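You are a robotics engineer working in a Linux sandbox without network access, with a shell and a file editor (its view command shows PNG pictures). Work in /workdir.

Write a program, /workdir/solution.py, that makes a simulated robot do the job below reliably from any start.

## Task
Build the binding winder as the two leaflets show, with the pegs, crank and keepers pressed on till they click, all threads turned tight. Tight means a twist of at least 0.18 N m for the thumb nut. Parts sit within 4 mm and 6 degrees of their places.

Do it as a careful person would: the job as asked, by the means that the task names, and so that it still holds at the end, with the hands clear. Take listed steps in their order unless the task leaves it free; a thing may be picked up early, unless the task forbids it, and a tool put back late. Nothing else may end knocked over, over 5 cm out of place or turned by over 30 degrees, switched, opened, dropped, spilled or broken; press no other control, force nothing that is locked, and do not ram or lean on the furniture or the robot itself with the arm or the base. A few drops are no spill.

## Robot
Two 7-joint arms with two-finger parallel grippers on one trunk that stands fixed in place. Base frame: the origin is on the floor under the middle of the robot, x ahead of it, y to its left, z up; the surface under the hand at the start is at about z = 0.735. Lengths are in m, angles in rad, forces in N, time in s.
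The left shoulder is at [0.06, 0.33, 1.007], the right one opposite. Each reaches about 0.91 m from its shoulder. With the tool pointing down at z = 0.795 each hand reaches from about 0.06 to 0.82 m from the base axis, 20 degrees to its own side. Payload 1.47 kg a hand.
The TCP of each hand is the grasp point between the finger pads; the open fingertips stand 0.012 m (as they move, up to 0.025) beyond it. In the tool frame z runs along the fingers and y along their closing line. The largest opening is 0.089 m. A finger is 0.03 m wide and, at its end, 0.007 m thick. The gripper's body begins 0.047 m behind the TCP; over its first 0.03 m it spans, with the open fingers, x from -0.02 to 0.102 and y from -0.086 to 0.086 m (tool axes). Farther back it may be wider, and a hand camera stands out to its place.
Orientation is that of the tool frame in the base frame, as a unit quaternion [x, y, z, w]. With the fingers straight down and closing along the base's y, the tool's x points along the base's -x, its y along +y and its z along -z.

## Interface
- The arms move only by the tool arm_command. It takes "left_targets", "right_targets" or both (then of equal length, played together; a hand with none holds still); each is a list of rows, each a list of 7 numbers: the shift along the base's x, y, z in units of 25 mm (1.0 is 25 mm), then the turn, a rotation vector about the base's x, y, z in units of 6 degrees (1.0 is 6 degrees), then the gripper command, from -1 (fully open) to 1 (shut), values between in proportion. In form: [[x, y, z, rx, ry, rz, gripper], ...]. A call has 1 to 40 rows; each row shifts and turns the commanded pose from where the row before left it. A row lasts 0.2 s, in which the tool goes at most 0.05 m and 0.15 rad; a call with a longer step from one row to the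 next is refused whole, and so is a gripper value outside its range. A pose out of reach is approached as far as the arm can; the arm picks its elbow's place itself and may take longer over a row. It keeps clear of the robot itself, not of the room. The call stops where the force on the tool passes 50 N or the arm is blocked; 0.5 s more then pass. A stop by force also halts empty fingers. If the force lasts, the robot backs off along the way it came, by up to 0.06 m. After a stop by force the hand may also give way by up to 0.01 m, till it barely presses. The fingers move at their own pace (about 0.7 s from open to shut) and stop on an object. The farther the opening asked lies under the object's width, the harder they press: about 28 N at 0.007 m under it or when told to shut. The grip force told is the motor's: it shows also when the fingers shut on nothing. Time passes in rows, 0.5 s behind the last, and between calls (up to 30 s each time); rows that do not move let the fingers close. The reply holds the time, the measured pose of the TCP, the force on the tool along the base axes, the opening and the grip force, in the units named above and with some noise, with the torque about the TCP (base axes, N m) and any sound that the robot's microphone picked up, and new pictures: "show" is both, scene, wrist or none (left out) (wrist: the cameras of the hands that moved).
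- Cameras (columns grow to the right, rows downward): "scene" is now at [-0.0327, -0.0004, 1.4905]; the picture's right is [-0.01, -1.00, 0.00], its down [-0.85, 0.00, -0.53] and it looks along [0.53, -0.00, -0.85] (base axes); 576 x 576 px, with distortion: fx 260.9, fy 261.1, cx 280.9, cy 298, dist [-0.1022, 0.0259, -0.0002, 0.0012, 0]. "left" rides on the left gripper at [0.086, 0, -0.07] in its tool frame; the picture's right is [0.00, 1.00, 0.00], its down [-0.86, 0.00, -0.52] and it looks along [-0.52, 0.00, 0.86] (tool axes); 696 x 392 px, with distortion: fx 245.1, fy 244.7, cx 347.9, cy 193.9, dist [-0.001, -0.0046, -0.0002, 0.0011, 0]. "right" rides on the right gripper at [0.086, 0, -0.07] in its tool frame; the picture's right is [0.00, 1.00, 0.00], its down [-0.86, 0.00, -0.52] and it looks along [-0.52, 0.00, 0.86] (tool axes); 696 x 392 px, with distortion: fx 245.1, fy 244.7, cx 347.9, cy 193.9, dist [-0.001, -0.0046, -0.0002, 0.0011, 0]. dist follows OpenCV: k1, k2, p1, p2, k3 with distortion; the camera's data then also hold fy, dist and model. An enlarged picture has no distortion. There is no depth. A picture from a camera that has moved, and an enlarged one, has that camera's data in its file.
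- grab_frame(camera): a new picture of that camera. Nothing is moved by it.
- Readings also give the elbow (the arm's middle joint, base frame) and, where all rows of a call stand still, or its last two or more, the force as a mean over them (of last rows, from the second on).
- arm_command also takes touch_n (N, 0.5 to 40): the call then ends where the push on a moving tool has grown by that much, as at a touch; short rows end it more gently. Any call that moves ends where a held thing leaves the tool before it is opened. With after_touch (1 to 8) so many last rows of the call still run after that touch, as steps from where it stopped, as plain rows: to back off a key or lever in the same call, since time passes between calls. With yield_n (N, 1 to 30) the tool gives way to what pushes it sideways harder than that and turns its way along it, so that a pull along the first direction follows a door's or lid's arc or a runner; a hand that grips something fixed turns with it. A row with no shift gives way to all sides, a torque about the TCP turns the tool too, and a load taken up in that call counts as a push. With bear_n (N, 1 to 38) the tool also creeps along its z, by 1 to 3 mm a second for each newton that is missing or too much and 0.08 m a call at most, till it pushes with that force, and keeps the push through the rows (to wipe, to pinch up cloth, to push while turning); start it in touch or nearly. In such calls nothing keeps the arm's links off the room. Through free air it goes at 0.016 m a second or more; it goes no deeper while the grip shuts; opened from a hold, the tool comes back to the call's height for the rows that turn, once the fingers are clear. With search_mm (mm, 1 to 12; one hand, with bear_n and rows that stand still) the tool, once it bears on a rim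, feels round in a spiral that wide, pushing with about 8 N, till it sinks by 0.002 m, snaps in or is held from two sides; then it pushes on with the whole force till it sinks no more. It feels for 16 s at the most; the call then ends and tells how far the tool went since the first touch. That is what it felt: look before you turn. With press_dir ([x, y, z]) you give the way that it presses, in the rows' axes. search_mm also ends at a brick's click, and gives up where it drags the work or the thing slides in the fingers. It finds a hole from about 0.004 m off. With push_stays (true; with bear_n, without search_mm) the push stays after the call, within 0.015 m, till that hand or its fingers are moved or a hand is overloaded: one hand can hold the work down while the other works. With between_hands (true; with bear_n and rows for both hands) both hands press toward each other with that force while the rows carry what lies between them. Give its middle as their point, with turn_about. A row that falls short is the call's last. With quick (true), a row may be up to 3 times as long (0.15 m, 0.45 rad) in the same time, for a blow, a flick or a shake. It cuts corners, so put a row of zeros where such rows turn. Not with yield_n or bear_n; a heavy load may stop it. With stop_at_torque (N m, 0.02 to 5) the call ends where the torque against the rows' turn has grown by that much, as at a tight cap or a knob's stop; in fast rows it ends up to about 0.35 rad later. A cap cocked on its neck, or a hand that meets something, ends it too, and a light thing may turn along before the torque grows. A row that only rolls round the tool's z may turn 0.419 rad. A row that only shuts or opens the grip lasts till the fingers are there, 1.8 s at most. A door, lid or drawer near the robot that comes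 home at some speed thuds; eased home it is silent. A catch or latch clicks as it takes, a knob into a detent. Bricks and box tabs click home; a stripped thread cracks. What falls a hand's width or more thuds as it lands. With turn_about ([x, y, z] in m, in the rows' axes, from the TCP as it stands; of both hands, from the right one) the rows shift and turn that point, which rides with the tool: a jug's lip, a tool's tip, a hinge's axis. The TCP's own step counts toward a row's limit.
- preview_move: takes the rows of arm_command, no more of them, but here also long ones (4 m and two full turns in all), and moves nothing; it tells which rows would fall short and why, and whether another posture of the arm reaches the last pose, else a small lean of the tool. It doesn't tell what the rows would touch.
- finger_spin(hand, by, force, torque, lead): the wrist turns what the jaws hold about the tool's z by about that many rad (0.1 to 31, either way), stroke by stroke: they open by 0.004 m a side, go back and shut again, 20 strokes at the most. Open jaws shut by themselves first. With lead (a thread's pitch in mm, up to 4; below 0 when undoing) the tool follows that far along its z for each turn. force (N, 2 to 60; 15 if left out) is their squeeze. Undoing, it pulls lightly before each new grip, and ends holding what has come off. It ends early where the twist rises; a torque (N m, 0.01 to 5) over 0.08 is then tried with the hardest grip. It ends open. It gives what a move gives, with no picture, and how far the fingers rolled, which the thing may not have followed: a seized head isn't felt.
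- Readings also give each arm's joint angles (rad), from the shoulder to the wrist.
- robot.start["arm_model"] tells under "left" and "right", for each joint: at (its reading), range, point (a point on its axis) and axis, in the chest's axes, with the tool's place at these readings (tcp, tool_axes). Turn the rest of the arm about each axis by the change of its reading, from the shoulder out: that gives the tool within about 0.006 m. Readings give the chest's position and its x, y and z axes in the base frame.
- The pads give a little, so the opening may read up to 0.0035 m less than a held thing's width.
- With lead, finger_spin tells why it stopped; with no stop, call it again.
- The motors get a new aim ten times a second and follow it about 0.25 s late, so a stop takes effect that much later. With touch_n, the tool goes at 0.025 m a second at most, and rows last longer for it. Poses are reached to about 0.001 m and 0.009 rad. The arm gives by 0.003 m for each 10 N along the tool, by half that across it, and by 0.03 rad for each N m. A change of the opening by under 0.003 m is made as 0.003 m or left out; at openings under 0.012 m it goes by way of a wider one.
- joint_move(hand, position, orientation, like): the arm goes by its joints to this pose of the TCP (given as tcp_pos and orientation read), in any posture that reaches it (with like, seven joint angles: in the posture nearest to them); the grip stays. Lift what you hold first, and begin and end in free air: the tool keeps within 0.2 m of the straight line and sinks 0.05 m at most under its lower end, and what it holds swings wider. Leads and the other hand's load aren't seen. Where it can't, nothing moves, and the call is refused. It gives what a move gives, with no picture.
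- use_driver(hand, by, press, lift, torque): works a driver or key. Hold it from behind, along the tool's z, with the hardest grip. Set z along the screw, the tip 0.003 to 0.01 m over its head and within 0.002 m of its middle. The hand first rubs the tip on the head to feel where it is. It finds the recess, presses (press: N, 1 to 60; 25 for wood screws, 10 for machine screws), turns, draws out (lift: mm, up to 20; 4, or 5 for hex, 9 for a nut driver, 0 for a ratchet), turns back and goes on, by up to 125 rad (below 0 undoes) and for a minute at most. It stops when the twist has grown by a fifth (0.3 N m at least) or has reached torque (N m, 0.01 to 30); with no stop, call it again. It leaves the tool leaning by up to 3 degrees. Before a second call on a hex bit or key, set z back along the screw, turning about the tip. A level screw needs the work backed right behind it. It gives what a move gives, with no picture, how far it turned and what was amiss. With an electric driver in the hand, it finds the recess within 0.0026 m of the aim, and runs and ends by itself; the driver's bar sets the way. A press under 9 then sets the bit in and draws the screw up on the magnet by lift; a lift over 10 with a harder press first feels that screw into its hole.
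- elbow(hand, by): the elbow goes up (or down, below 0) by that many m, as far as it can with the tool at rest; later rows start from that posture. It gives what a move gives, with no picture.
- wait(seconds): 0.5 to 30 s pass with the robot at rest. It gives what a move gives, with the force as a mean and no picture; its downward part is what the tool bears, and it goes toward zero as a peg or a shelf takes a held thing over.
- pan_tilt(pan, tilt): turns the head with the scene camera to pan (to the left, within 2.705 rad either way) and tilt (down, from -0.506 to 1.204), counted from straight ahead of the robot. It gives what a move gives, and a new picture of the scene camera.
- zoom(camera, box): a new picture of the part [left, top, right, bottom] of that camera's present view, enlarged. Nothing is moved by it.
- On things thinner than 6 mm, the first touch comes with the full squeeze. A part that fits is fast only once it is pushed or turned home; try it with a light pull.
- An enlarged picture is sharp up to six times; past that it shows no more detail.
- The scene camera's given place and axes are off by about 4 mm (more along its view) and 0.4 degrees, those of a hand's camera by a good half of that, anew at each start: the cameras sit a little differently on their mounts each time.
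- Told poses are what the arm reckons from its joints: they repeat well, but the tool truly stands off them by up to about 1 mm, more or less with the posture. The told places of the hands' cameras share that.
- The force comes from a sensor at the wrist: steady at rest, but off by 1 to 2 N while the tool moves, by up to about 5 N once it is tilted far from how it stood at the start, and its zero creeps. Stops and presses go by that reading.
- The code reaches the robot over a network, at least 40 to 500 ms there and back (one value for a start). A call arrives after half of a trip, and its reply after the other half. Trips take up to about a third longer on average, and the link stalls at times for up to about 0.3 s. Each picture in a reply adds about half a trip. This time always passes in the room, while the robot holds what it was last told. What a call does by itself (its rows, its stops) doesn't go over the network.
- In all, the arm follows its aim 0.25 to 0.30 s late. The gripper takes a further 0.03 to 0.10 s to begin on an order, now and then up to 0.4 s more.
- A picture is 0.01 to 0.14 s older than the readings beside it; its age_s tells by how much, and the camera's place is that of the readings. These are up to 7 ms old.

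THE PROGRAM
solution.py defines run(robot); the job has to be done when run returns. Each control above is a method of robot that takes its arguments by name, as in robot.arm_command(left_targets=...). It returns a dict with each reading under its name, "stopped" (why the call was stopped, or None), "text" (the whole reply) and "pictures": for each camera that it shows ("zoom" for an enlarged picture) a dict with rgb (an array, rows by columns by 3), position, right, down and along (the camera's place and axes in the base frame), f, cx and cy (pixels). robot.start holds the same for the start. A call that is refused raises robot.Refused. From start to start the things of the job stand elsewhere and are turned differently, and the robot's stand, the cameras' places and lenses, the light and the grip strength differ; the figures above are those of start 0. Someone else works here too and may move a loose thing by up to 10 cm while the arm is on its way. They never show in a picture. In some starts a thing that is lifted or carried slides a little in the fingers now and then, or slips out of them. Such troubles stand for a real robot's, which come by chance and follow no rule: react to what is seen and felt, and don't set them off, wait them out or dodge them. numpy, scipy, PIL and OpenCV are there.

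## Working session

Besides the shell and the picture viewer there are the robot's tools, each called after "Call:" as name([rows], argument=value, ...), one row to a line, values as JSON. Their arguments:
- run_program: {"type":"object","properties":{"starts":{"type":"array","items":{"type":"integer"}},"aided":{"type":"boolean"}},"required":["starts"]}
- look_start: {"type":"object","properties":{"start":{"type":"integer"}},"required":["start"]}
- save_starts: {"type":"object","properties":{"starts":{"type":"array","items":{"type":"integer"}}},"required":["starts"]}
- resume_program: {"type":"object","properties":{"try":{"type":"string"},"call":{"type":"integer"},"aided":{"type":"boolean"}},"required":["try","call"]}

Start 0 reads:
time_s: 0.0
left_tcp_pos: [0.4893, 0.1176, 1.0059]
left_orientation: [-0.001, 1.0, 0.0, 0.0]
left_force: [0.0, 0.0, 0.0]
left_torque: [0.0, 0.0, 0.0]
left_grip_width: 0.0888
left_grip_force: 0.1
left_joint angles: [0.391, 0.009, 0.07, 1.92, -0.002, 1.215, -2.681]
left_elbow: [0.1089, 0.3061, 1.3]
right_tcp_pos: [0.422, -0.3406, 1.0328]
right_orientation: [-0.001, 1.0, 0.0, 0.0]
right_force: [0.0, 0.0, 0.0]
right_torque: [0.0, 0.0, 0.0]
right_grip_width: 0.0888
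right_grip_force: 0.1
right_joint angles: [1.101, -0.689, -0.853, 2.21, -0.503, 1.445, -2.697]
right_elbow: [0.0231, -0.49, 1.255]
chest position: [-0.0001, 0.0, 1.007]
chest axes: [[1.0, 0.0004, 0.0], [-0.0004, 1.0, 0.0], [0.0, 0.0, 1.0]]
head pan, tilt: [-0.005, 1.018]
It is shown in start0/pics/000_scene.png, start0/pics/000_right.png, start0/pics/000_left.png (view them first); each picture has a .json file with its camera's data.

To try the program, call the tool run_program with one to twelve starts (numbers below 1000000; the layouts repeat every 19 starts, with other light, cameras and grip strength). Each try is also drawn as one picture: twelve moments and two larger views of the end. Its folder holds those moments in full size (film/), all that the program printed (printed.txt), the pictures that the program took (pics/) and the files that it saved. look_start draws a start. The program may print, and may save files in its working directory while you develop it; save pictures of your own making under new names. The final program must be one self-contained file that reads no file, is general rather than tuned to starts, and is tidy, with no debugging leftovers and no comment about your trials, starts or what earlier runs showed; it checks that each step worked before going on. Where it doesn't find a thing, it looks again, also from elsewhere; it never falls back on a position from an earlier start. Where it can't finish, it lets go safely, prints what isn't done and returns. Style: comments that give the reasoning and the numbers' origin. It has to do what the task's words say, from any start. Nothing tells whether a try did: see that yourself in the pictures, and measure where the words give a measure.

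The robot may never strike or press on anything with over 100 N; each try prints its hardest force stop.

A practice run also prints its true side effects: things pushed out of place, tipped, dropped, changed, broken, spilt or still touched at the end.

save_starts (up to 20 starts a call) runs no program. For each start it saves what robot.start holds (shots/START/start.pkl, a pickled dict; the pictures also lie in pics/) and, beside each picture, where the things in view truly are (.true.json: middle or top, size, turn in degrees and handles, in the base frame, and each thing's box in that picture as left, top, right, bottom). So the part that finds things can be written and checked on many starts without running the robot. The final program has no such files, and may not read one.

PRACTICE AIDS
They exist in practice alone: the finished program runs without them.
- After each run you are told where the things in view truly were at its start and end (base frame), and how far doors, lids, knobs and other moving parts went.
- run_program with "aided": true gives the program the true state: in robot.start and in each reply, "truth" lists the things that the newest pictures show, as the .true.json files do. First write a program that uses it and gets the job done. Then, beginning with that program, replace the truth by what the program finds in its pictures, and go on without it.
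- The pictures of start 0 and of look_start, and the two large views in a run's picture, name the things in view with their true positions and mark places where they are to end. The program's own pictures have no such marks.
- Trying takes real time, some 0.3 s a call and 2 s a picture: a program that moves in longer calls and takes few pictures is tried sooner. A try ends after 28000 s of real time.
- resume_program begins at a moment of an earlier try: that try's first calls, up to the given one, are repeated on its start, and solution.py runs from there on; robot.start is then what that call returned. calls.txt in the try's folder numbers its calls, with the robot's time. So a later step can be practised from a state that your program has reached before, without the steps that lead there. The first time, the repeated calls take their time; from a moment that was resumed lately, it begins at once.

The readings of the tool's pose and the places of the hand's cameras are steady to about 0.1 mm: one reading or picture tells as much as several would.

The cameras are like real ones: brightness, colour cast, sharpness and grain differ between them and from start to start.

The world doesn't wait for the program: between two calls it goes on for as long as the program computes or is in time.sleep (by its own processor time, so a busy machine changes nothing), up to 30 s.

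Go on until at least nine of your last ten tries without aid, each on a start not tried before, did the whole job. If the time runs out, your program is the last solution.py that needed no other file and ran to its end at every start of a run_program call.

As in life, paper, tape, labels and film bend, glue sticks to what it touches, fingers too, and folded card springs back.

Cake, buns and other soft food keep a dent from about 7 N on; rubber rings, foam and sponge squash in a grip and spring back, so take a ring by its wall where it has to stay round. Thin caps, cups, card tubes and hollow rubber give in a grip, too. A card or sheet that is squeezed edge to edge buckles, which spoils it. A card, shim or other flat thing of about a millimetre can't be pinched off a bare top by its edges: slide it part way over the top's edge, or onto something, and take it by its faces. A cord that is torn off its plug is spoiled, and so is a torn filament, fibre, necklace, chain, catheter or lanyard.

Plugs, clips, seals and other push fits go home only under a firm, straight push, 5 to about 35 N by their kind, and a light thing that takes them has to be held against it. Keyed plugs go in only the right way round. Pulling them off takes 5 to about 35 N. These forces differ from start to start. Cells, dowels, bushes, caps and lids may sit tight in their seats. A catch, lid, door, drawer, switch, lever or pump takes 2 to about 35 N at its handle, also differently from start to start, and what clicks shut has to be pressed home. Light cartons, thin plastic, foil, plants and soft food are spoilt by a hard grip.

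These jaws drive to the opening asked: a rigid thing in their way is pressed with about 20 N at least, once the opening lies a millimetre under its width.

```bash
cd /workdir; ls -laR . | head -50; nproc; free -g; python3 -c "import cv2, scipy, numpy; print(cv2.__version__, scipy.__version__, numpy.__version__)"; python3 --version
```

```text
.:
total 16
drwxr-xr-x  4 agent agent 4096 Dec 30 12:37 .
drwxr-xr-x 22 root  root  4096 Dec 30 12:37 ..
drwxr-xr-x  2 agent agent 4096 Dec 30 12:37 pics
drwxr-xr-x  3 agent agent 4096 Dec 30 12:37 start0

./pics:
total 8
drwxr-xr-x 2 agent agent 4096 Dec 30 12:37 .
drwxr-xr-x 4 agent agent 4096 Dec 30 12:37 ..

./start0:
total 12
drwxr-xr-x 3 agent agent 4096 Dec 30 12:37 .
drwxr-xr-x 4 agent agent 4096 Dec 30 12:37 ..
drwxr-xr-x 2 agent agent 4096 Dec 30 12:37 pics

./start0/pics:
total 1244
drwxr-xr-x 2 agent agent   4096 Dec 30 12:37 .
drwxr-xr-x 3 agent agent   4096 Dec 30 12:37 ..
-rw-r--r-- 1 agent agent    269 Jan  1  1970 000_left.json
-rw-r--r-- 1 agent agent 374892 Jan  1  1970 000_left.png
-rw-r--r-- 1 agent agent    276 Jan  1  1970 000_right.json
-rw-r--r-- 1 agent agent 345725 Jan  1  1970 000_right.png
-rw-r--r-- 1 agent agent    277 Jan  1  1970 000_scene.json
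-rw-r--r-- 1 agent agent 524932 Jan  1  1970 000_scene.png
2
               total        used        free      shared  buff/cache   available
Mem:               3           0           3           0           0           3
Swap:              0           0           0
4.12.0 1.16.1 2.3.5
Python 3.13.15
```

View /workdir/start0/pics/000_scene.png

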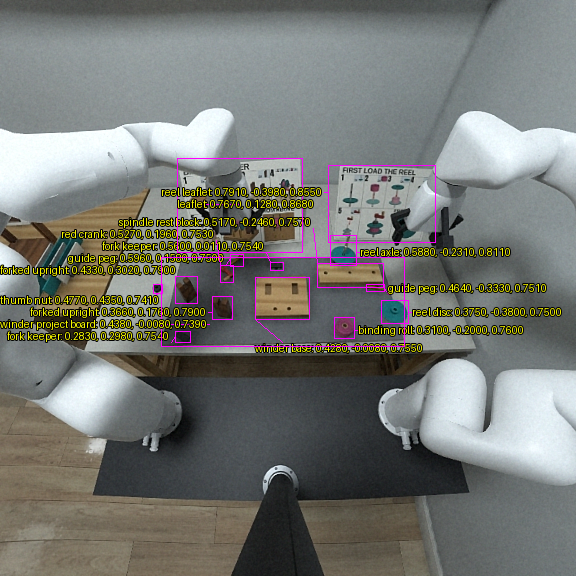

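View /workdir/start0/pics/000_left.png

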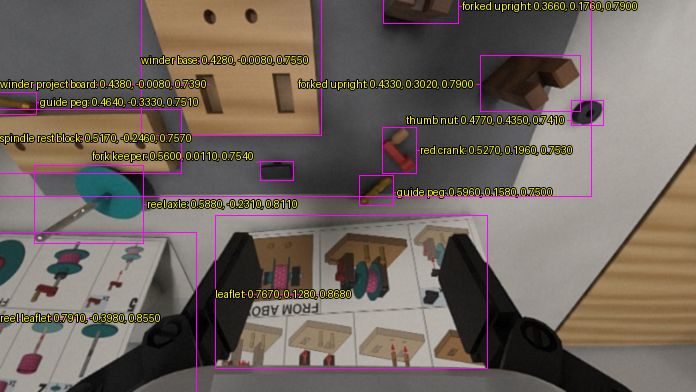

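View /workdir/start0/pics/000_right.png

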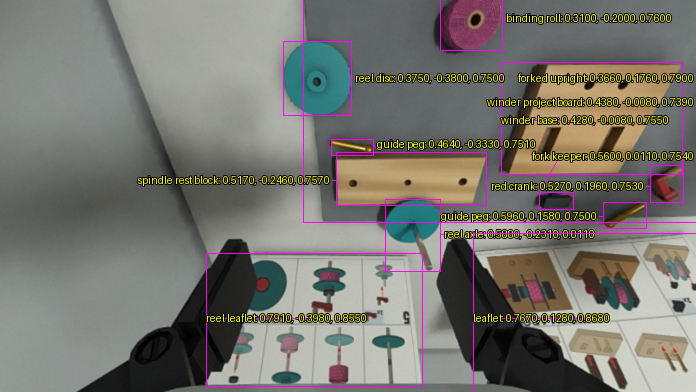

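Call:
save_starts(starts=[0,1,2,3,4,5,6,7,8,9,10,11,12,13,14,15,16,17,18])

```text
shots/0: start.pkl, pics/000_scene.true.json, pics/000_right.true.json, pics/000_left.true.json
shots/1: start.pkl, pics/000_scene.true.json, pics/000_right.true.json, pics/000_left.true.json
shots/2: start.pkl, pics/000_scene.true.json, pics/000_right.true.json, pics/000_left.true.json
shots/3: start.pkl, pics/000_scene.true.json, pics/000_right.true.json, pics/000_left.true.json
shots/4: start.pkl, pics/000_scene.true.json, pics/000_right.true.json, pics/000_left.true.json
shots/5: start.pkl, pics/000_scene.true.json, pics/000_right.true.json, pics/000_left.true.json
shots/6: start.pkl, pics/000_scene.true.json, pics/000_right.true.json, pics/000_left.true.json
shots/7: start.pkl, pics/000_scene.true.json, pics/000_right.true.json, pics/000_left.true.json
shots/8: start.pkl, pics/000_scene.true.json, pics/000_right.true.json, pics/000_left.true.json
shots/9: start.pkl, pics/000_scene.true.json, pics/000_right.true.json, pics/000_left.true.json
shots/10: start.pkl, pics/000_scene.true.json, pics/000_right.true.json, pics/000_left.true.json
shots/11: start.pkl, pics/000_scene.true.json, pics/000_right.true.json, pics/000_left.true.json
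shots/12: start.pkl, pics/000_scene.true.json, pics/000_right.true.json, pics/000_left.true.json
shots/13: start.pkl, pics/000_scene.true.json, pics/000_right.true.json, pics/000_left.true.json
shots/14: start.pkl, pics/000_scene.true.json, pics/000_right.true.json, pics/000_left.true.json
shots/15: start.pkl, pics/000_scene.true.json, pics/000_right.true.json, pics/000_left.true.json
shots/16: start.pkl, pics/000_scene.true.json, pics/000_right.true.json, pics/000_left.true.json
shots/17: start.pkl, pics/000_scene.true.json, pics/000_right.true.json, pics/000_left.true.json
shots/18: start.pkl, pics/000_scene.true.json, pics/000_right.true.json, pics/000_left.true.json
```

```bash
cd /workdir; cat start0/pics/*.json; ls -R shots | head -40
```

```text
{"position": [0.4029, 0.1181, 1.0759], "right": [-0.0014, 1.0, 0.0], "down": [0.8566, 0.0012, 0.516], "along": [0.516, 0.0007, -0.8566], "f": 245.1, "cx": 347.9, "cy": 193.9, "fy": 244.7, "dist": [-0.001, -0.0046, -0.0002, 0.0011, 0], "model": "radial", "age_s": 0.023}{"position": [0.3373, -0.3407, 1.1031], "right": [-0.0022, 1.0, -0.0006], "down": [0.8567, 0.0022, 0.5159], "along": [0.5159, 0.0006, -0.8567], "f": 245.1, "cx": 347.9, "cy": 193.9, "fy": 244.7, "dist": [-0.001, -0.0046, -0.0002, 0.0011, 0], "model": "radial", "age_s": 0.022}{"position": [-0.0327, -0.0004, 1.4905], "right": [-0.0052, -1.0, 0.0], "down": [-0.8503, 0.0044, -0.5262], "along": [0.5262, -0.0027, -0.8504], "f": 260.9, "cx": 280.9, "cy": 298.0, "fy": 261.1, "dist": [-0.1022, 0.0259, -0.0002, 0.0012, 0], "model": "radial", "age_s": 0.045}shots:
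0
1
10
11
12
13
14
15
16
17
18
2
3
4
5
6
7
8
9

shots/0:
pics
start.pkl

shots/0/pics:
000_left.json
000_left.png
000_left.true.json
000_right.json
000_right.png
000_right.true.json
000_scene.json
000_scene.png
000_scene.true.json

shots/1:
pics
start.pkl
```

```bash
cd /workdir; cat shots/0/pics/000_scene.true.json; echo; python3 -c "
import pickle
d=pickle.load(open('shots/0/start.pkl','rb'))
for k,v in d.items():
    if k=='pictures':
        for c,p in v.items():
            print(c,{a:(b if a!='rgb' else b.shape) for a,b in p.items()})
    else: print(k,v)
"
```

```text
{"time_s": 0.0, "things": [{"name": "winder base", "centre": [0.428, -0.008, 0.755], "size": [0.17, 0.15, 0.022], "yaw": -89.0, "tilt": 0, "foot_top_z": [0.744, 0.766], "box": [255, 277, 309, 319]}, {"name": "forked upright", "centre": [0.433, 0.302, 0.79], "size": [0.02, 0.044, 0.092], "yaw": 48.0, "tilt": 0, "foot_top_z": [0.744, 0.836], "box": [175, 276, 197, 303]}, {"name": "forked upright", "centre": [0.366, 0.176, 0.79], "size": [0.02, 0.044, 0.092], "yaw": 169.0, "tilt": 0, "foot_top_z": [0.744, 0.836], "box": [212, 296, 232, 319]}, {"name": "reel axle", "centre": [0.588, -0.231, 0.811], "size": [0.09, 0.09, 0.134], "yaw": -82.0, "tilt": 0, "foot_top_z": [0.744, 0.878], "box": [330, 235, 356, 265]}, {"name": "binding roll", "centre": [0.31, -0.2, 0.76], "size": [0.056, 0.056, 0.032], "yaw": 142.0, "tilt": 0, "foot_top_z": [0.744, 0.776], "box": [334, 317, 354, 338]}, {"name": "reel disc", "centre": [0.375, -0.38, 0.75], "size": [0.09, 0.09, 0.013], "yaw": 143.0, "tilt": 0, "foot_top_z": [0.744, 0.757], "box": [381, 300, 408, 323]}, {"name": "fork keeper", "centre": [0.56, 0.011, 0.754], "size": [0.02, 0.044, 0.02], "yaw": -176.0, "tilt": 0, "foot_top_z": [0.744, 0.764], "box": [270, 262, 283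, 270]}, {"name": "guide peg", "centre": [0.596, 0.158, 0.75], "size": [0.016, 0.016, 0.063], "yaw": -131.0, "tilt": 90, "foot_top_z": [0.74, 0.76], "box": [230, 254, 243, 266]}, {"name": "fork keeper", "centre": [0.283, 0.298, 0.754], "size": [0.02, 0.044, 0.02], "yaw": -27.0, "tilt": 0, "foot_top_z": [0.744, 0.764], "box": [175, 331, 190, 342]}, {"name": "guide peg", "centre": [0.464, -0.333, 0.751], "size": [0.016, 0.016, 0.063], "yaw": -25.0, "tilt": 88, "foot_top_z": [0.741, 0.761], "box": [366, 284, 384, 291]}, {"name": "thumb nut", "centre": [0.477, 0.435, 0.741], "size": [0.031, 0.031, 0.012], "yaw": -158.0, "tilt": 0, "foot_top_z": [0.735, 0.747], "box": [153, 284, 162, 293]}, {"name": "red crank", "centre": [0.527, 0.196, 0.753], "size": [0.057, 0.022, 0.038], "yaw": -135.0, "tilt": 90, "foot_top_z": [0.74, 0.767], "box": [220, 265, 233, 282]}, {"name": "winder project board", "centre": [0.438, -0.008, 0.739], "size": [0.76, 0.34, 0.009], "yaw": -89.0, "tilt": 0, "foot_top_z": [0.735, 0.744], "box": [161, 257, 404, 346]}, {"name": "spindle rest block", "centre": [0.517, -0.246, 0.757], "size": [0.22, 0.08, 0.026], "yaw": -89.0, "tilt": 0, "foot_top_z": [0.744, 0.77], "box": [317, 263, 383, 287]}, {"name": "leaflet", "centre": [0.767, 0.128, 0.868], "size": [0.42, 0.193, 0.265], "yaw": -84.0, "tilt": 0, "foot_top_z": [0.735, 1.0], "box": [177, 158, 302, 252]}, {"name": "reel leaflet", "centre": [0.791, -0.398, 0.855], "size": [0.36, 0.178, 0.239], "yaw": -91.0, "tilt": 0, "foot_top_z": [0.735, 0.974], "box": [328, 165, 435, 242]}]}
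stopped None
text time_s: 0.0
left_tcp_pos: [0.4893, 0.1176, 1.0059]
left_orientation: [-0.001, 1.0, 0.0, 0.0]
left_force: [0.0, 0.0, 0.0]
left_torque: [0.0, 0.0, 0.0]
left_grip_width: 0.0888
left_grip_force: 0.1
left_joint angles: [0.391, 0.009, 0.07, 1.92, -0.002, 1.215, -2.681]
left_elbow: [0.1089, 0.3061, 1.3]
right_tcp_pos: [0.422, -0.3406, 1.0328]
right_orientation: [-0.001, 1.0, 0.0, 0.0]
right_force: [0.0, 0.0, 0.0]
right_torque: [0.0, 0.0, 0.0]
right_grip_width: 0.0888
right_grip_force: 0.1
right_joint angles: [1.101, -0.689, -0.853, 2.21, -0.503, 1.445, -2.697]
right_elbow: [0.0231, -0.49, 1.255]
chest position: [-0.0001, 0.0, 1.007]
chest axes: [[1.0, 0.0004, 0.0], [-0.0004, 1.0, 0.0], [0.0, 0.0, 1.0]]
head pan, tilt: [-0.005, 1.018]
time_s 0.0
left_tcp_pos [0.4893, 0.1176, 1.0059]
left_orientation [-0.001, 1.0, 0.0, 0.0]
left_force [0.0, 0.0, 0.0]
left_torque [0.0, 0.0, 0.0]
left_grip_width 0.0888
left_grip_force 0.1
left_joint angles [0.391, 0.009, 0.07, 1.92, -0.002, 1.215, -2.681]
left_elbow [0.1089, 0.3061, 1.3]
right_tcp_pos [0.422, -0.3406, 1.0328]
right_orientation [-0.001, 1.0, 0.0, 0.0]
right_force [0.0, 0.0, 0.0]
right_torque [0.0, 0.0, 0.0]
right_grip_width 0.0888
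right_grip_force 0.1
right_joint angles [1.101, -0.689, -0.853, 2.21, -0.503, 1.445, -2.697]
right_elbow [0.0231, -0.49, 1.255]
chest position [-0.0001, 0.0, 1.007]
chest axes [[1.0, 0.0004, 0.0], [-0.0004, 1.0, 0.0], [0.0, 0.0, 1.0]]
head pan, tilt [-0.005, 1.018]
scene {'position': array([-3.2700e-02, -4.0000e-04,  1.4905e+00]), 'right': array([-0.0052, -1.    ,  0.    ]), 'down': array([-0.8503,  0.0044, -0.5262]), 'along': array([ 0.5262, -0.0027, -0.8504]), 'f': 260.9, 'cx': 280.9, 'cy': 298.0, 'fy': 261.1, 'dist': array([-0.1022,  0.0259, -0.0002,  0.0012,  0.    ]), 'model': 'radial', 'age_s': 0.045, 'rgb': (576, 576, 3)}
right {'position': array([ 0.3373, -0.3407,  1.1031]), 'right': array([-2.2e-03,  1.0e+00, -6.0e-04]), 'down': array([0.8567, 0.0022, 0.5159]), 'along': array([ 5.159e-01,  6.000e-04, -8.567e-01]), 'f': 245.1, 'cx': 347.9, 'cy': 193.9, 'fy': 244.7, 'dist': array([-0.001 , -0.0046, -0.0002,  0.0011,  0.    ]), 'model': 'radial', 'age_s': 0.022, 'rgb': (392, 696, 3)}
left {'position': array([0.4029, 0.1181, 1.0759]), 'right': array([-0.0014,  1.    ,  0.    ]), 'down': array([0.8566, 0.0012, 0.516 ]), 'along': array([ 5.160e-01,  7.000e-04, -8.566e-01]), 'f': 245.1, 'cx': 347.9, 'cy': 193.9, 'fy': 244.7, 'dist': array([-0.001 , -0.0046, -0.0002,  0.0011,  0.    ]), 'model': 'radial', 'age_s': 0.023, 'rgb': (392, 696, 3)}
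arm_model {'left': {'at': [0.39026, 0.00803, 0.06981, 1.91916, -0.00105, 1.21457, -2.68065], 'range': [[-3.05433, 3.05433], [-2.02458, 2.05949], [-3.05433, 3.05433], [-0.05236, 3.15905], [-3.05433, 3.05433], [-1.65806, 3.10669], [-3.05433, 3.05433]], 'point': [[0.06, 0.33, 0.0], [0.06, 0.33, 0.0], [0.0622, 0.3291, 0.293], [0.1092, 0.3058, 0.2926], [0.421, 0.1512, 0.2457], [0.421, 0.1512, 0.2457], [0.4891, 0.1175, 0.1487]], 'axis': [[0.0, 0.0, -1.0], [0.3805, 0.9248, 0.0], [-0.0074, 0.003, -1.0], [0.444, 0.896, -0.0006], [-0.8396, 0.4163, 0.3488], [0.4443, 0.8959, 0.0003], [-0.0001, -0.0004, 1.0]], 'slides': [False, False, False, False, False, False, False], 'tcp': [0.4891, 0.1176, -0.0011], 'tool_axes': [[-1.0, -0.0005, -0.0001], [-0.0005, 1.0, 0.0004], [0.0001, 0.0004, -1.0]]}, 'right': {'at': [1.1013, -0.68871, -0.85259, 2.21011, -0.50353, 1.44566, -2.69688], 'range': [[-3.05433, 3.05433], [-2.02458, 2.05949], [-3.05433, 3.05433], [-0.05236, 3.15905], [-3.05433, 3.05433], [-1.65806, 3.10669], [-3.05433, 3.05433]], 'point': [[0.06, -0.33, 0.0], [0.06, -0.33, 0.0], [-0.0242, -0.4961, 0.2262], [0.0231, -0.4902, 0.2482], [0.3534, -0.3735, 0.2727], [0.3534, -0.3735, 0.2727], [0.4219, -0.3407, 0.1757]], 'axis': [[0.0, 0.0, 1.0], [-0.8918, 0.4524, 0.0], [-0.2875, -0.5668, 0.7721], [-0.3237, 0.8162, 0.4786], [0.8949, 0.4283, -0.125], [-0.4317, 0.902, -0.0001], [-0.0002, -0.0002, -1.0]], 'slides': [False, False, False, False, False, False, False], 'tcp': [0.4219, -0.3408, 0.0259], 'tool_axes': [[-1.0, -0.0017, 0.0002], [-0.0017, 1.0, -0.0002], [-0.0002, -0.0002, -1.0]]}}
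```

```bash
cd /workdir; cat > solution.py <<'EOF'
import numpy as np
def run(robot):
    # move hands out of the way
    r = robot.arm_command(left_targets=[[-0.5,1.5,0.5,0,0,0,-1]]*9, right_targets=[[-0.5,-1.0,0.5,0,0,0,-1]]*9, show="scene")
    print(r["text"])
    for box in ([170,150,310,260],[320,155,445,250],[175,155,245,210],[235,155,305,210],[175,200,245,255],[235,200,305,255],
                [325,160,385,205],[378,160,440,205],[325,200,385,245],[378,200,440,245],[150,240,290,360],[280,230,420,350]):
        z = robot.zoom(camera="scene", box=box)
        print(z["text"], {k:(v if k!='rgb' else v.shape) for k,v in z["pictures"]["zoom"].items()})
EOF
```

```text
(no output)
```

Call:
run_program(starts=[0], aided=true)

```text
start 0: the program ran to its end; ended at 4 s after 13 calls; force stops 0; side effects: none; picture: runs/002_start0/film.png
truly, at the start (base frame, m): winder base middle [0.428, -0.008, 0.755], turned -89.0 degrees; forked upright middle [0.433, 0.302, 0.79], turned 48.0 degrees; forked upright middle [0.366, 0.176, 0.79], turned 169.0 degrees; reel axle middle [0.588, -0.231, 0.811], turned -82.0 degrees; binding roll middle [0.31, -0.2, 0.76], turned 142.0 degrees; reel disc middle [0.375, -0.38, 0.75], turned 143.0 degrees; fork keeper middle [0.56, 0.011, 0.754], turned -176.0 degrees; guide peg middle [0.596, 0.158, 0.75], turned -131.0 degrees; fork keeper middle [0.283, 0.298, 0.754], turned -27.0 degrees; guide peg middle [0.464, -0.333, 0.751], turned -25.0 degrees; thumb nut middle [0.477, 0.435, 0.741], turned -158.0 degrees; red crank middle [0.527, 0.196, 0.753], turned -135.0 degrees; winder project board middle [0.438, -0.008, 0.739], turned -89.0 degrees; spindle rest block middle [0.517, -0.246, 0.757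], turned -89.0 degrees; leaflet middle [0.767, 0.128, 0.868], turned -84.0 degrees; reel leaflet middle [0.791, -0.398, 0.855], turned -91.0 degrees
truly, at the end (base frame, m): winder base middle [0.428, -0.008, 0.755], turned -89.0 degrees; forked upright middle [0.433, 0.302, 0.79], turned 48.0 degrees; forked upright middle [0.366, 0.176, 0.79], turned 169.0 degrees; reel axle middle [0.588, -0.231, 0.811], turned -82.0 degrees; binding roll middle [0.31, -0.2, 0.76], turned 142.0 degrees; reel disc middle [0.375, -0.38, 0.75], turned 143.0 degrees; fork keeper middle [0.56, 0.011, 0.754], turned -176.0 degrees; guide peg middle [0.596, 0.158, 0.75], turned -131.0 degrees; fork keeper middle [0.283, 0.298, 0.754], turned -27.0 degrees; guide peg middle [0.464, -0.333, 0.751], turned -25.0 degrees; thumb nut middle [0.477, 0.435, 0.741], turned -158.0 degrees; red crank middle [0.527, 0.196, 0.753], turned -135.0 degrees; spindle rest block middle [0.517, -0.246, 0.757], turned -89.0 degrees
position': array([-3.2700e-02, -4.0000e-04,  1.4905e+00]), 'right': array([-0.0056, -1.    ,  0.    ]), 'down': array([-0.8503,  0.0047, -0.5262]), 'along': array([ 0.5262, -0.0029, -0.8504]), 'f': 2049.9, 'cx': 859.6, 'cy': 854.9, 'age_s': 0.042, 'rgb': (576, 576, 3)}
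8.09 times; it has an f, cx and cy of its own {'position': array([-3.2700e-02, -4.0000e-04,  1.4905e+00]), 'right': array([-0.0056, -1.    ,  0.    ]), 'down': array([-0.8503,  0.0047, -0.5262]), 'along': array([ 0.5262, -0.0029, -0.8504]), 'f': 2111.0, 'cx': 378.5, 'cy': 865.4, 'age_s': 0.019, 'rgb': (576, 576, 3)}
9.04 times; it has an f, cx and cy of its own {'position': array([-3.2700e-02, -4.0000e-04,  1.4905e+00]), 'right': array([-0.0056, -1.    ,  0.    ]), 'down': array([-0.8503,  0.0047, -0.5262]), 'along': array([ 0.5262, -0.0029, -0.8504]), 'f': 2358.0, 'cx': -404.7, 'cy': 1364.5, 'age_s': 0.029, 'rgb': (576, 576, 3)}
8.31 times; it has an f, cx and cy of its own {'position': array([-3.2700e-02, -4.0000e-04,  1.4905e+00]), 'right': array([-0.0056, -1.    ,  0.    ]), 'down': array([-0.8503,  0.0047, -0.5262]), 'along': array([ 0.5262, -0.0029, -0.8504]), 'f': 2167.0, 'cx': -827.0, 'cy': 1292.3, 'age_s': 0.039, 'rgb': (576, 576, 3)}
9.18 times; it has an f, cx and cy of its own {'position': array([-3.2700e-02, -4.0000e-04,  1.4905e+00]), 'right': array([-0.0056, -1.    ,  0.    ]), 'down': array([-0.8503,  0.0047, -0.5262]), 'along': array([ 0.5262, -0.0029, -0.8504]), 'f': 2396.2, 'cx': -407.8, 'cy': 995.8, 'age_s': 0.039, 'rgb': (576, 576, 3)}
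8.45 times; it has an f, cx and cy of its own {'position': array([-3.2700e-02, -4.0000e-04,  1.4905e+00]), 'right': array([-0.0056, -1.    ,  0.    ]), 'down': array([-0.8503,  0.0047, -0.5262]), 'along': array([ 0.5262, -0.0029, -0.8504]), 'f': 2205.1, 'cx': -834.5, 'cy': 949.9, 'age_s': 0.025, 'rgb': (576, 576, 3)}
3.99 times; it has an f, cx and cy of its own {'position': array([-3.2700e-02, -4.0000e-04,  1.4905e+00]), 'right': array([-0.0056, -1.    ,  0.    ]), 'down': array([-0.8503,  0.0047, -0.5262]), 'along': array([ 0.5262, -0.0029, -0.8504]), 'f': 1040.0, 'cx': 539.6, 'cy': 279.4, 'age_s': 0.015, 'rgb': (576, 576, 3)}
3.98 times; it has an f, cx and cy of its own {'position': array([-3.2700e-02, -4.0000e-04,  1.4905e+00]), 'right': array([-0.0056, -1.    ,  0.    ]), 'down': array([-0.8503,  0.0047, -0.5262]), 'along': array([ 0.5262, -0.0029, -0.8504]), 'f': 1038.6, 'cx': 3.6, 'cy': 321.1, 'age_s': 0.025, 'rgb': (576, 576, 3)}
```

```bash
cd /workdir; ls runs/002_start0 runs/002_start0/pics; cat runs/002_start0/calls.txt; head -c 1500 runs/002_start0/printed.txt
```

```text
runs/002_start0:
calls.txt
film
film.png
pics
printed.txt
solution.py

runs/002_start0/pics:
000_left.json
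000_left.png
000_right.json
000_right.png
000_scene.json
000_scene.png
001_scene.json
001_scene.png
002_zoom.json
002_zoom.png
003_zoom.json
003_zoom.png
004_zoom.json
004_zoom.png
005_zoom.json
005_zoom.png
006_zoom.json
006_zoom.png
007_zoom.json
007_zoom.png
008_zoom.json
008_zoom.png
009_zoom.json
009_zoom.png
010_zoom.json
010_zoom.png
011_zoom.json
011_zoom.png
012_zoom.json
012_zoom.png
013_zoom.json
013_zoom.png
1 2.7 s arm_command
2 2.8 s zoom
3 2.9 s zoom
4 3.0 s zoom
5 3.1 s zoom
6 3.2 s zoom
7 3.3 s zoom
8 3.4 s zoom
9 3.5 s zoom
10 3.6 s zoom
11 3.8 s zoom
12 3.8 s zoom
13 4.0 s zoom
time_s: 2.7
left_tcp_pos: [0.4246, 0.3095, 1.0695]
left_orientation: [0.001, 1.0, -0.002, 0.001]
left_force: [0.3, 0.2, 0.0]
left_torque: [-0.02, 0.04, 0.0]
left_grip_width: 0.0888
left_grip_force: 0.1
left_joint angles: [0.239, -0.393, -0.15, 2.129, -0.054, 1.398, -3.033]
left_elbow: [-0.0011, 0.3529, 1.2982]
right_tcp_pos: [0.3568, -0.4681, 1.097]
right_orientation: [-0.002, 1.0, -0.001, 0.003]
right_force: [0.1, 0.4, 0.0]
right_torque: [-0.06, 0.01, 0.0]
right_grip_width: 0.0888
right_grip_force: 0.1
right_joint angles: [0.866, -0.901, -0.764, 2.096, -0.586, 1.745, -2.934]
right_elbow: [-0.0461, -0.5109, 1.2189]
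left joints allow a turn about the tool's z of: [0.0, -6.283]
right joints allow a turn about the tool's z of: [6.283, -0.873]
the right forearm leant on something, up to 56 N
chest position: [-0.0001, 0.0, 1.007]
chest axes: [[1.0, 0.0, 0.0], [0.0, 1.0, 0.0], [0.0, 0.0, 1.0]]
head pan, tilt: [-0.005, 1.018]
hardest press of base, trunk or arm so far: 33 N
stops so far: 1
stopped in row 7 (right hand): the arm was blocked (forearm on something outside); the commanded pose is now the measured one
3.92 times; it has an f, cx and cy of its own {'position': array([-3.2800e-02, -4.0000e-04,  1.4905e+00]), 'right': array([-0.0056, -1.    ,  0.    ]), 'down': array([-0.8503,  0.0047, -0.5262]), 'along': array([ 0.5262, -0.0029, -0.8503]), 'f': 1023.7, 'cx': 458.5, 'cy': 667.9, 'age_s': 0.023, 'rgb': (576, 576, 3)}
4.25 times; it has an f, cx and cy of its own {'position':
```

View /workdir/runs/002_start0/pics/002_zoom.png

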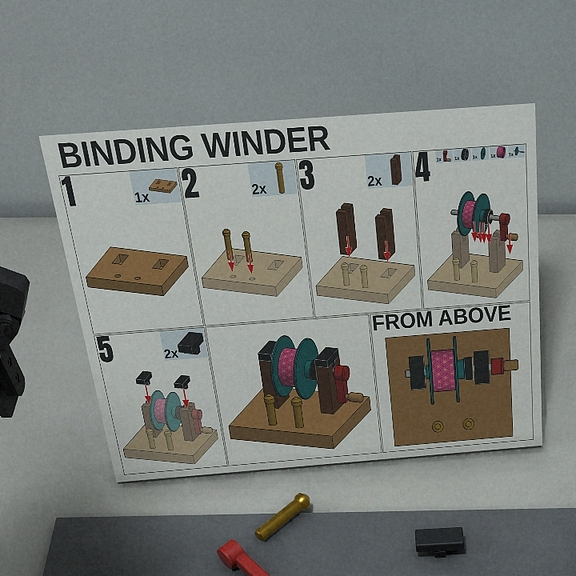

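View /workdir/runs/002_start0/pics/003_zoom.png

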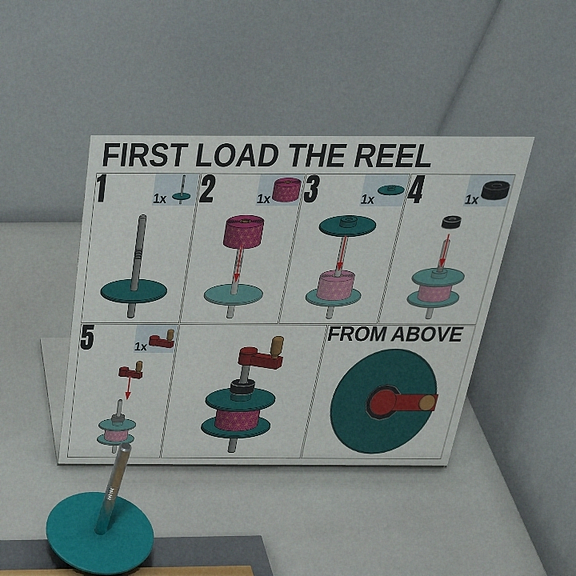

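View /workdir/runs/002_start0/film.png

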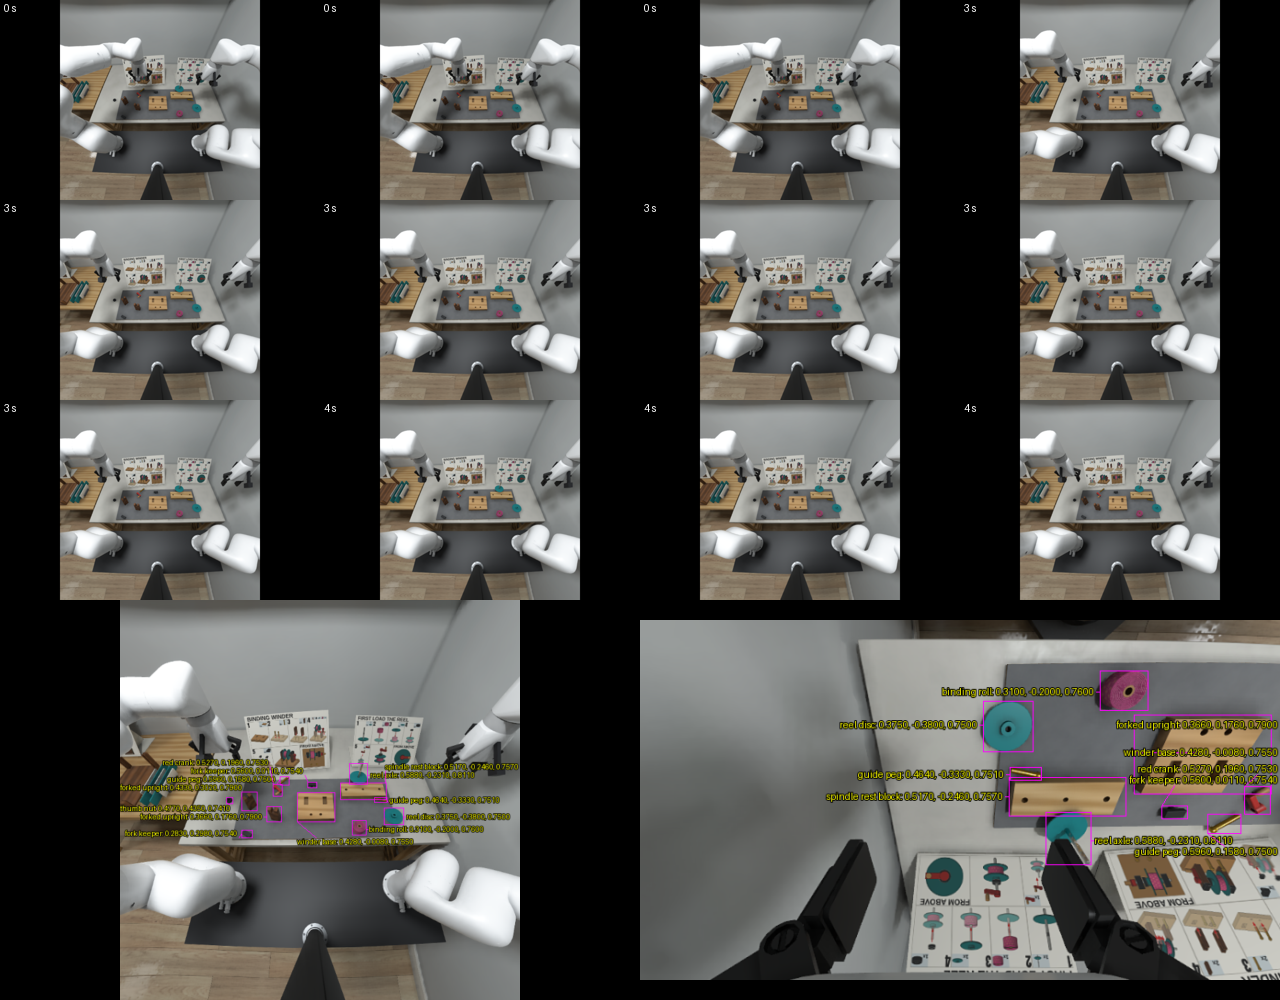

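```bash
cd /workdir; mkdir -p v; cat > mont.py <<'EOF'
import sys
from PIL import Image
def mont(files,out,cols=2,scale=1.0):
    ims=[Image.open(f).convert('RGB') for f in files]
    if scale!=1: ims=[i.resize((int(i.width*scale),int(i.height*scale)),Image.LANCZOS) for i in ims]
    w=max(i.width for i in ims);h=max(i.height for i in ims)
    rows=(len(ims)+cols-1)//cols
    M=Image.new('RGB',(w*cols,h*rows))
    for k,i in enumerate(ims): M.paste(i,((k%cols)*w,(k//cols)*h))
    M.save(out)
if __name__=='__main__':
    mont(sys.argv[4:],sys.argv[1],int(sys.argv[2]),float(sys.argv[3]))
EOF
P=runs/002_start0/pics; python3 mont.py v/a.png 2 1 $P/004_zoom.png $P/005_zoom.png $P/006_zoom.png $P/007_zoom.png; python3 mont.py v/b.png 2 1 $P/008_zoom.png $P/009_zoom.png $P/010_zoom.png $P/011_zoom.png;  python3 mont.py v/c.png 2 1 $P/012_zoom.png $P/013_zoom.png
```

```text
(no output)
```

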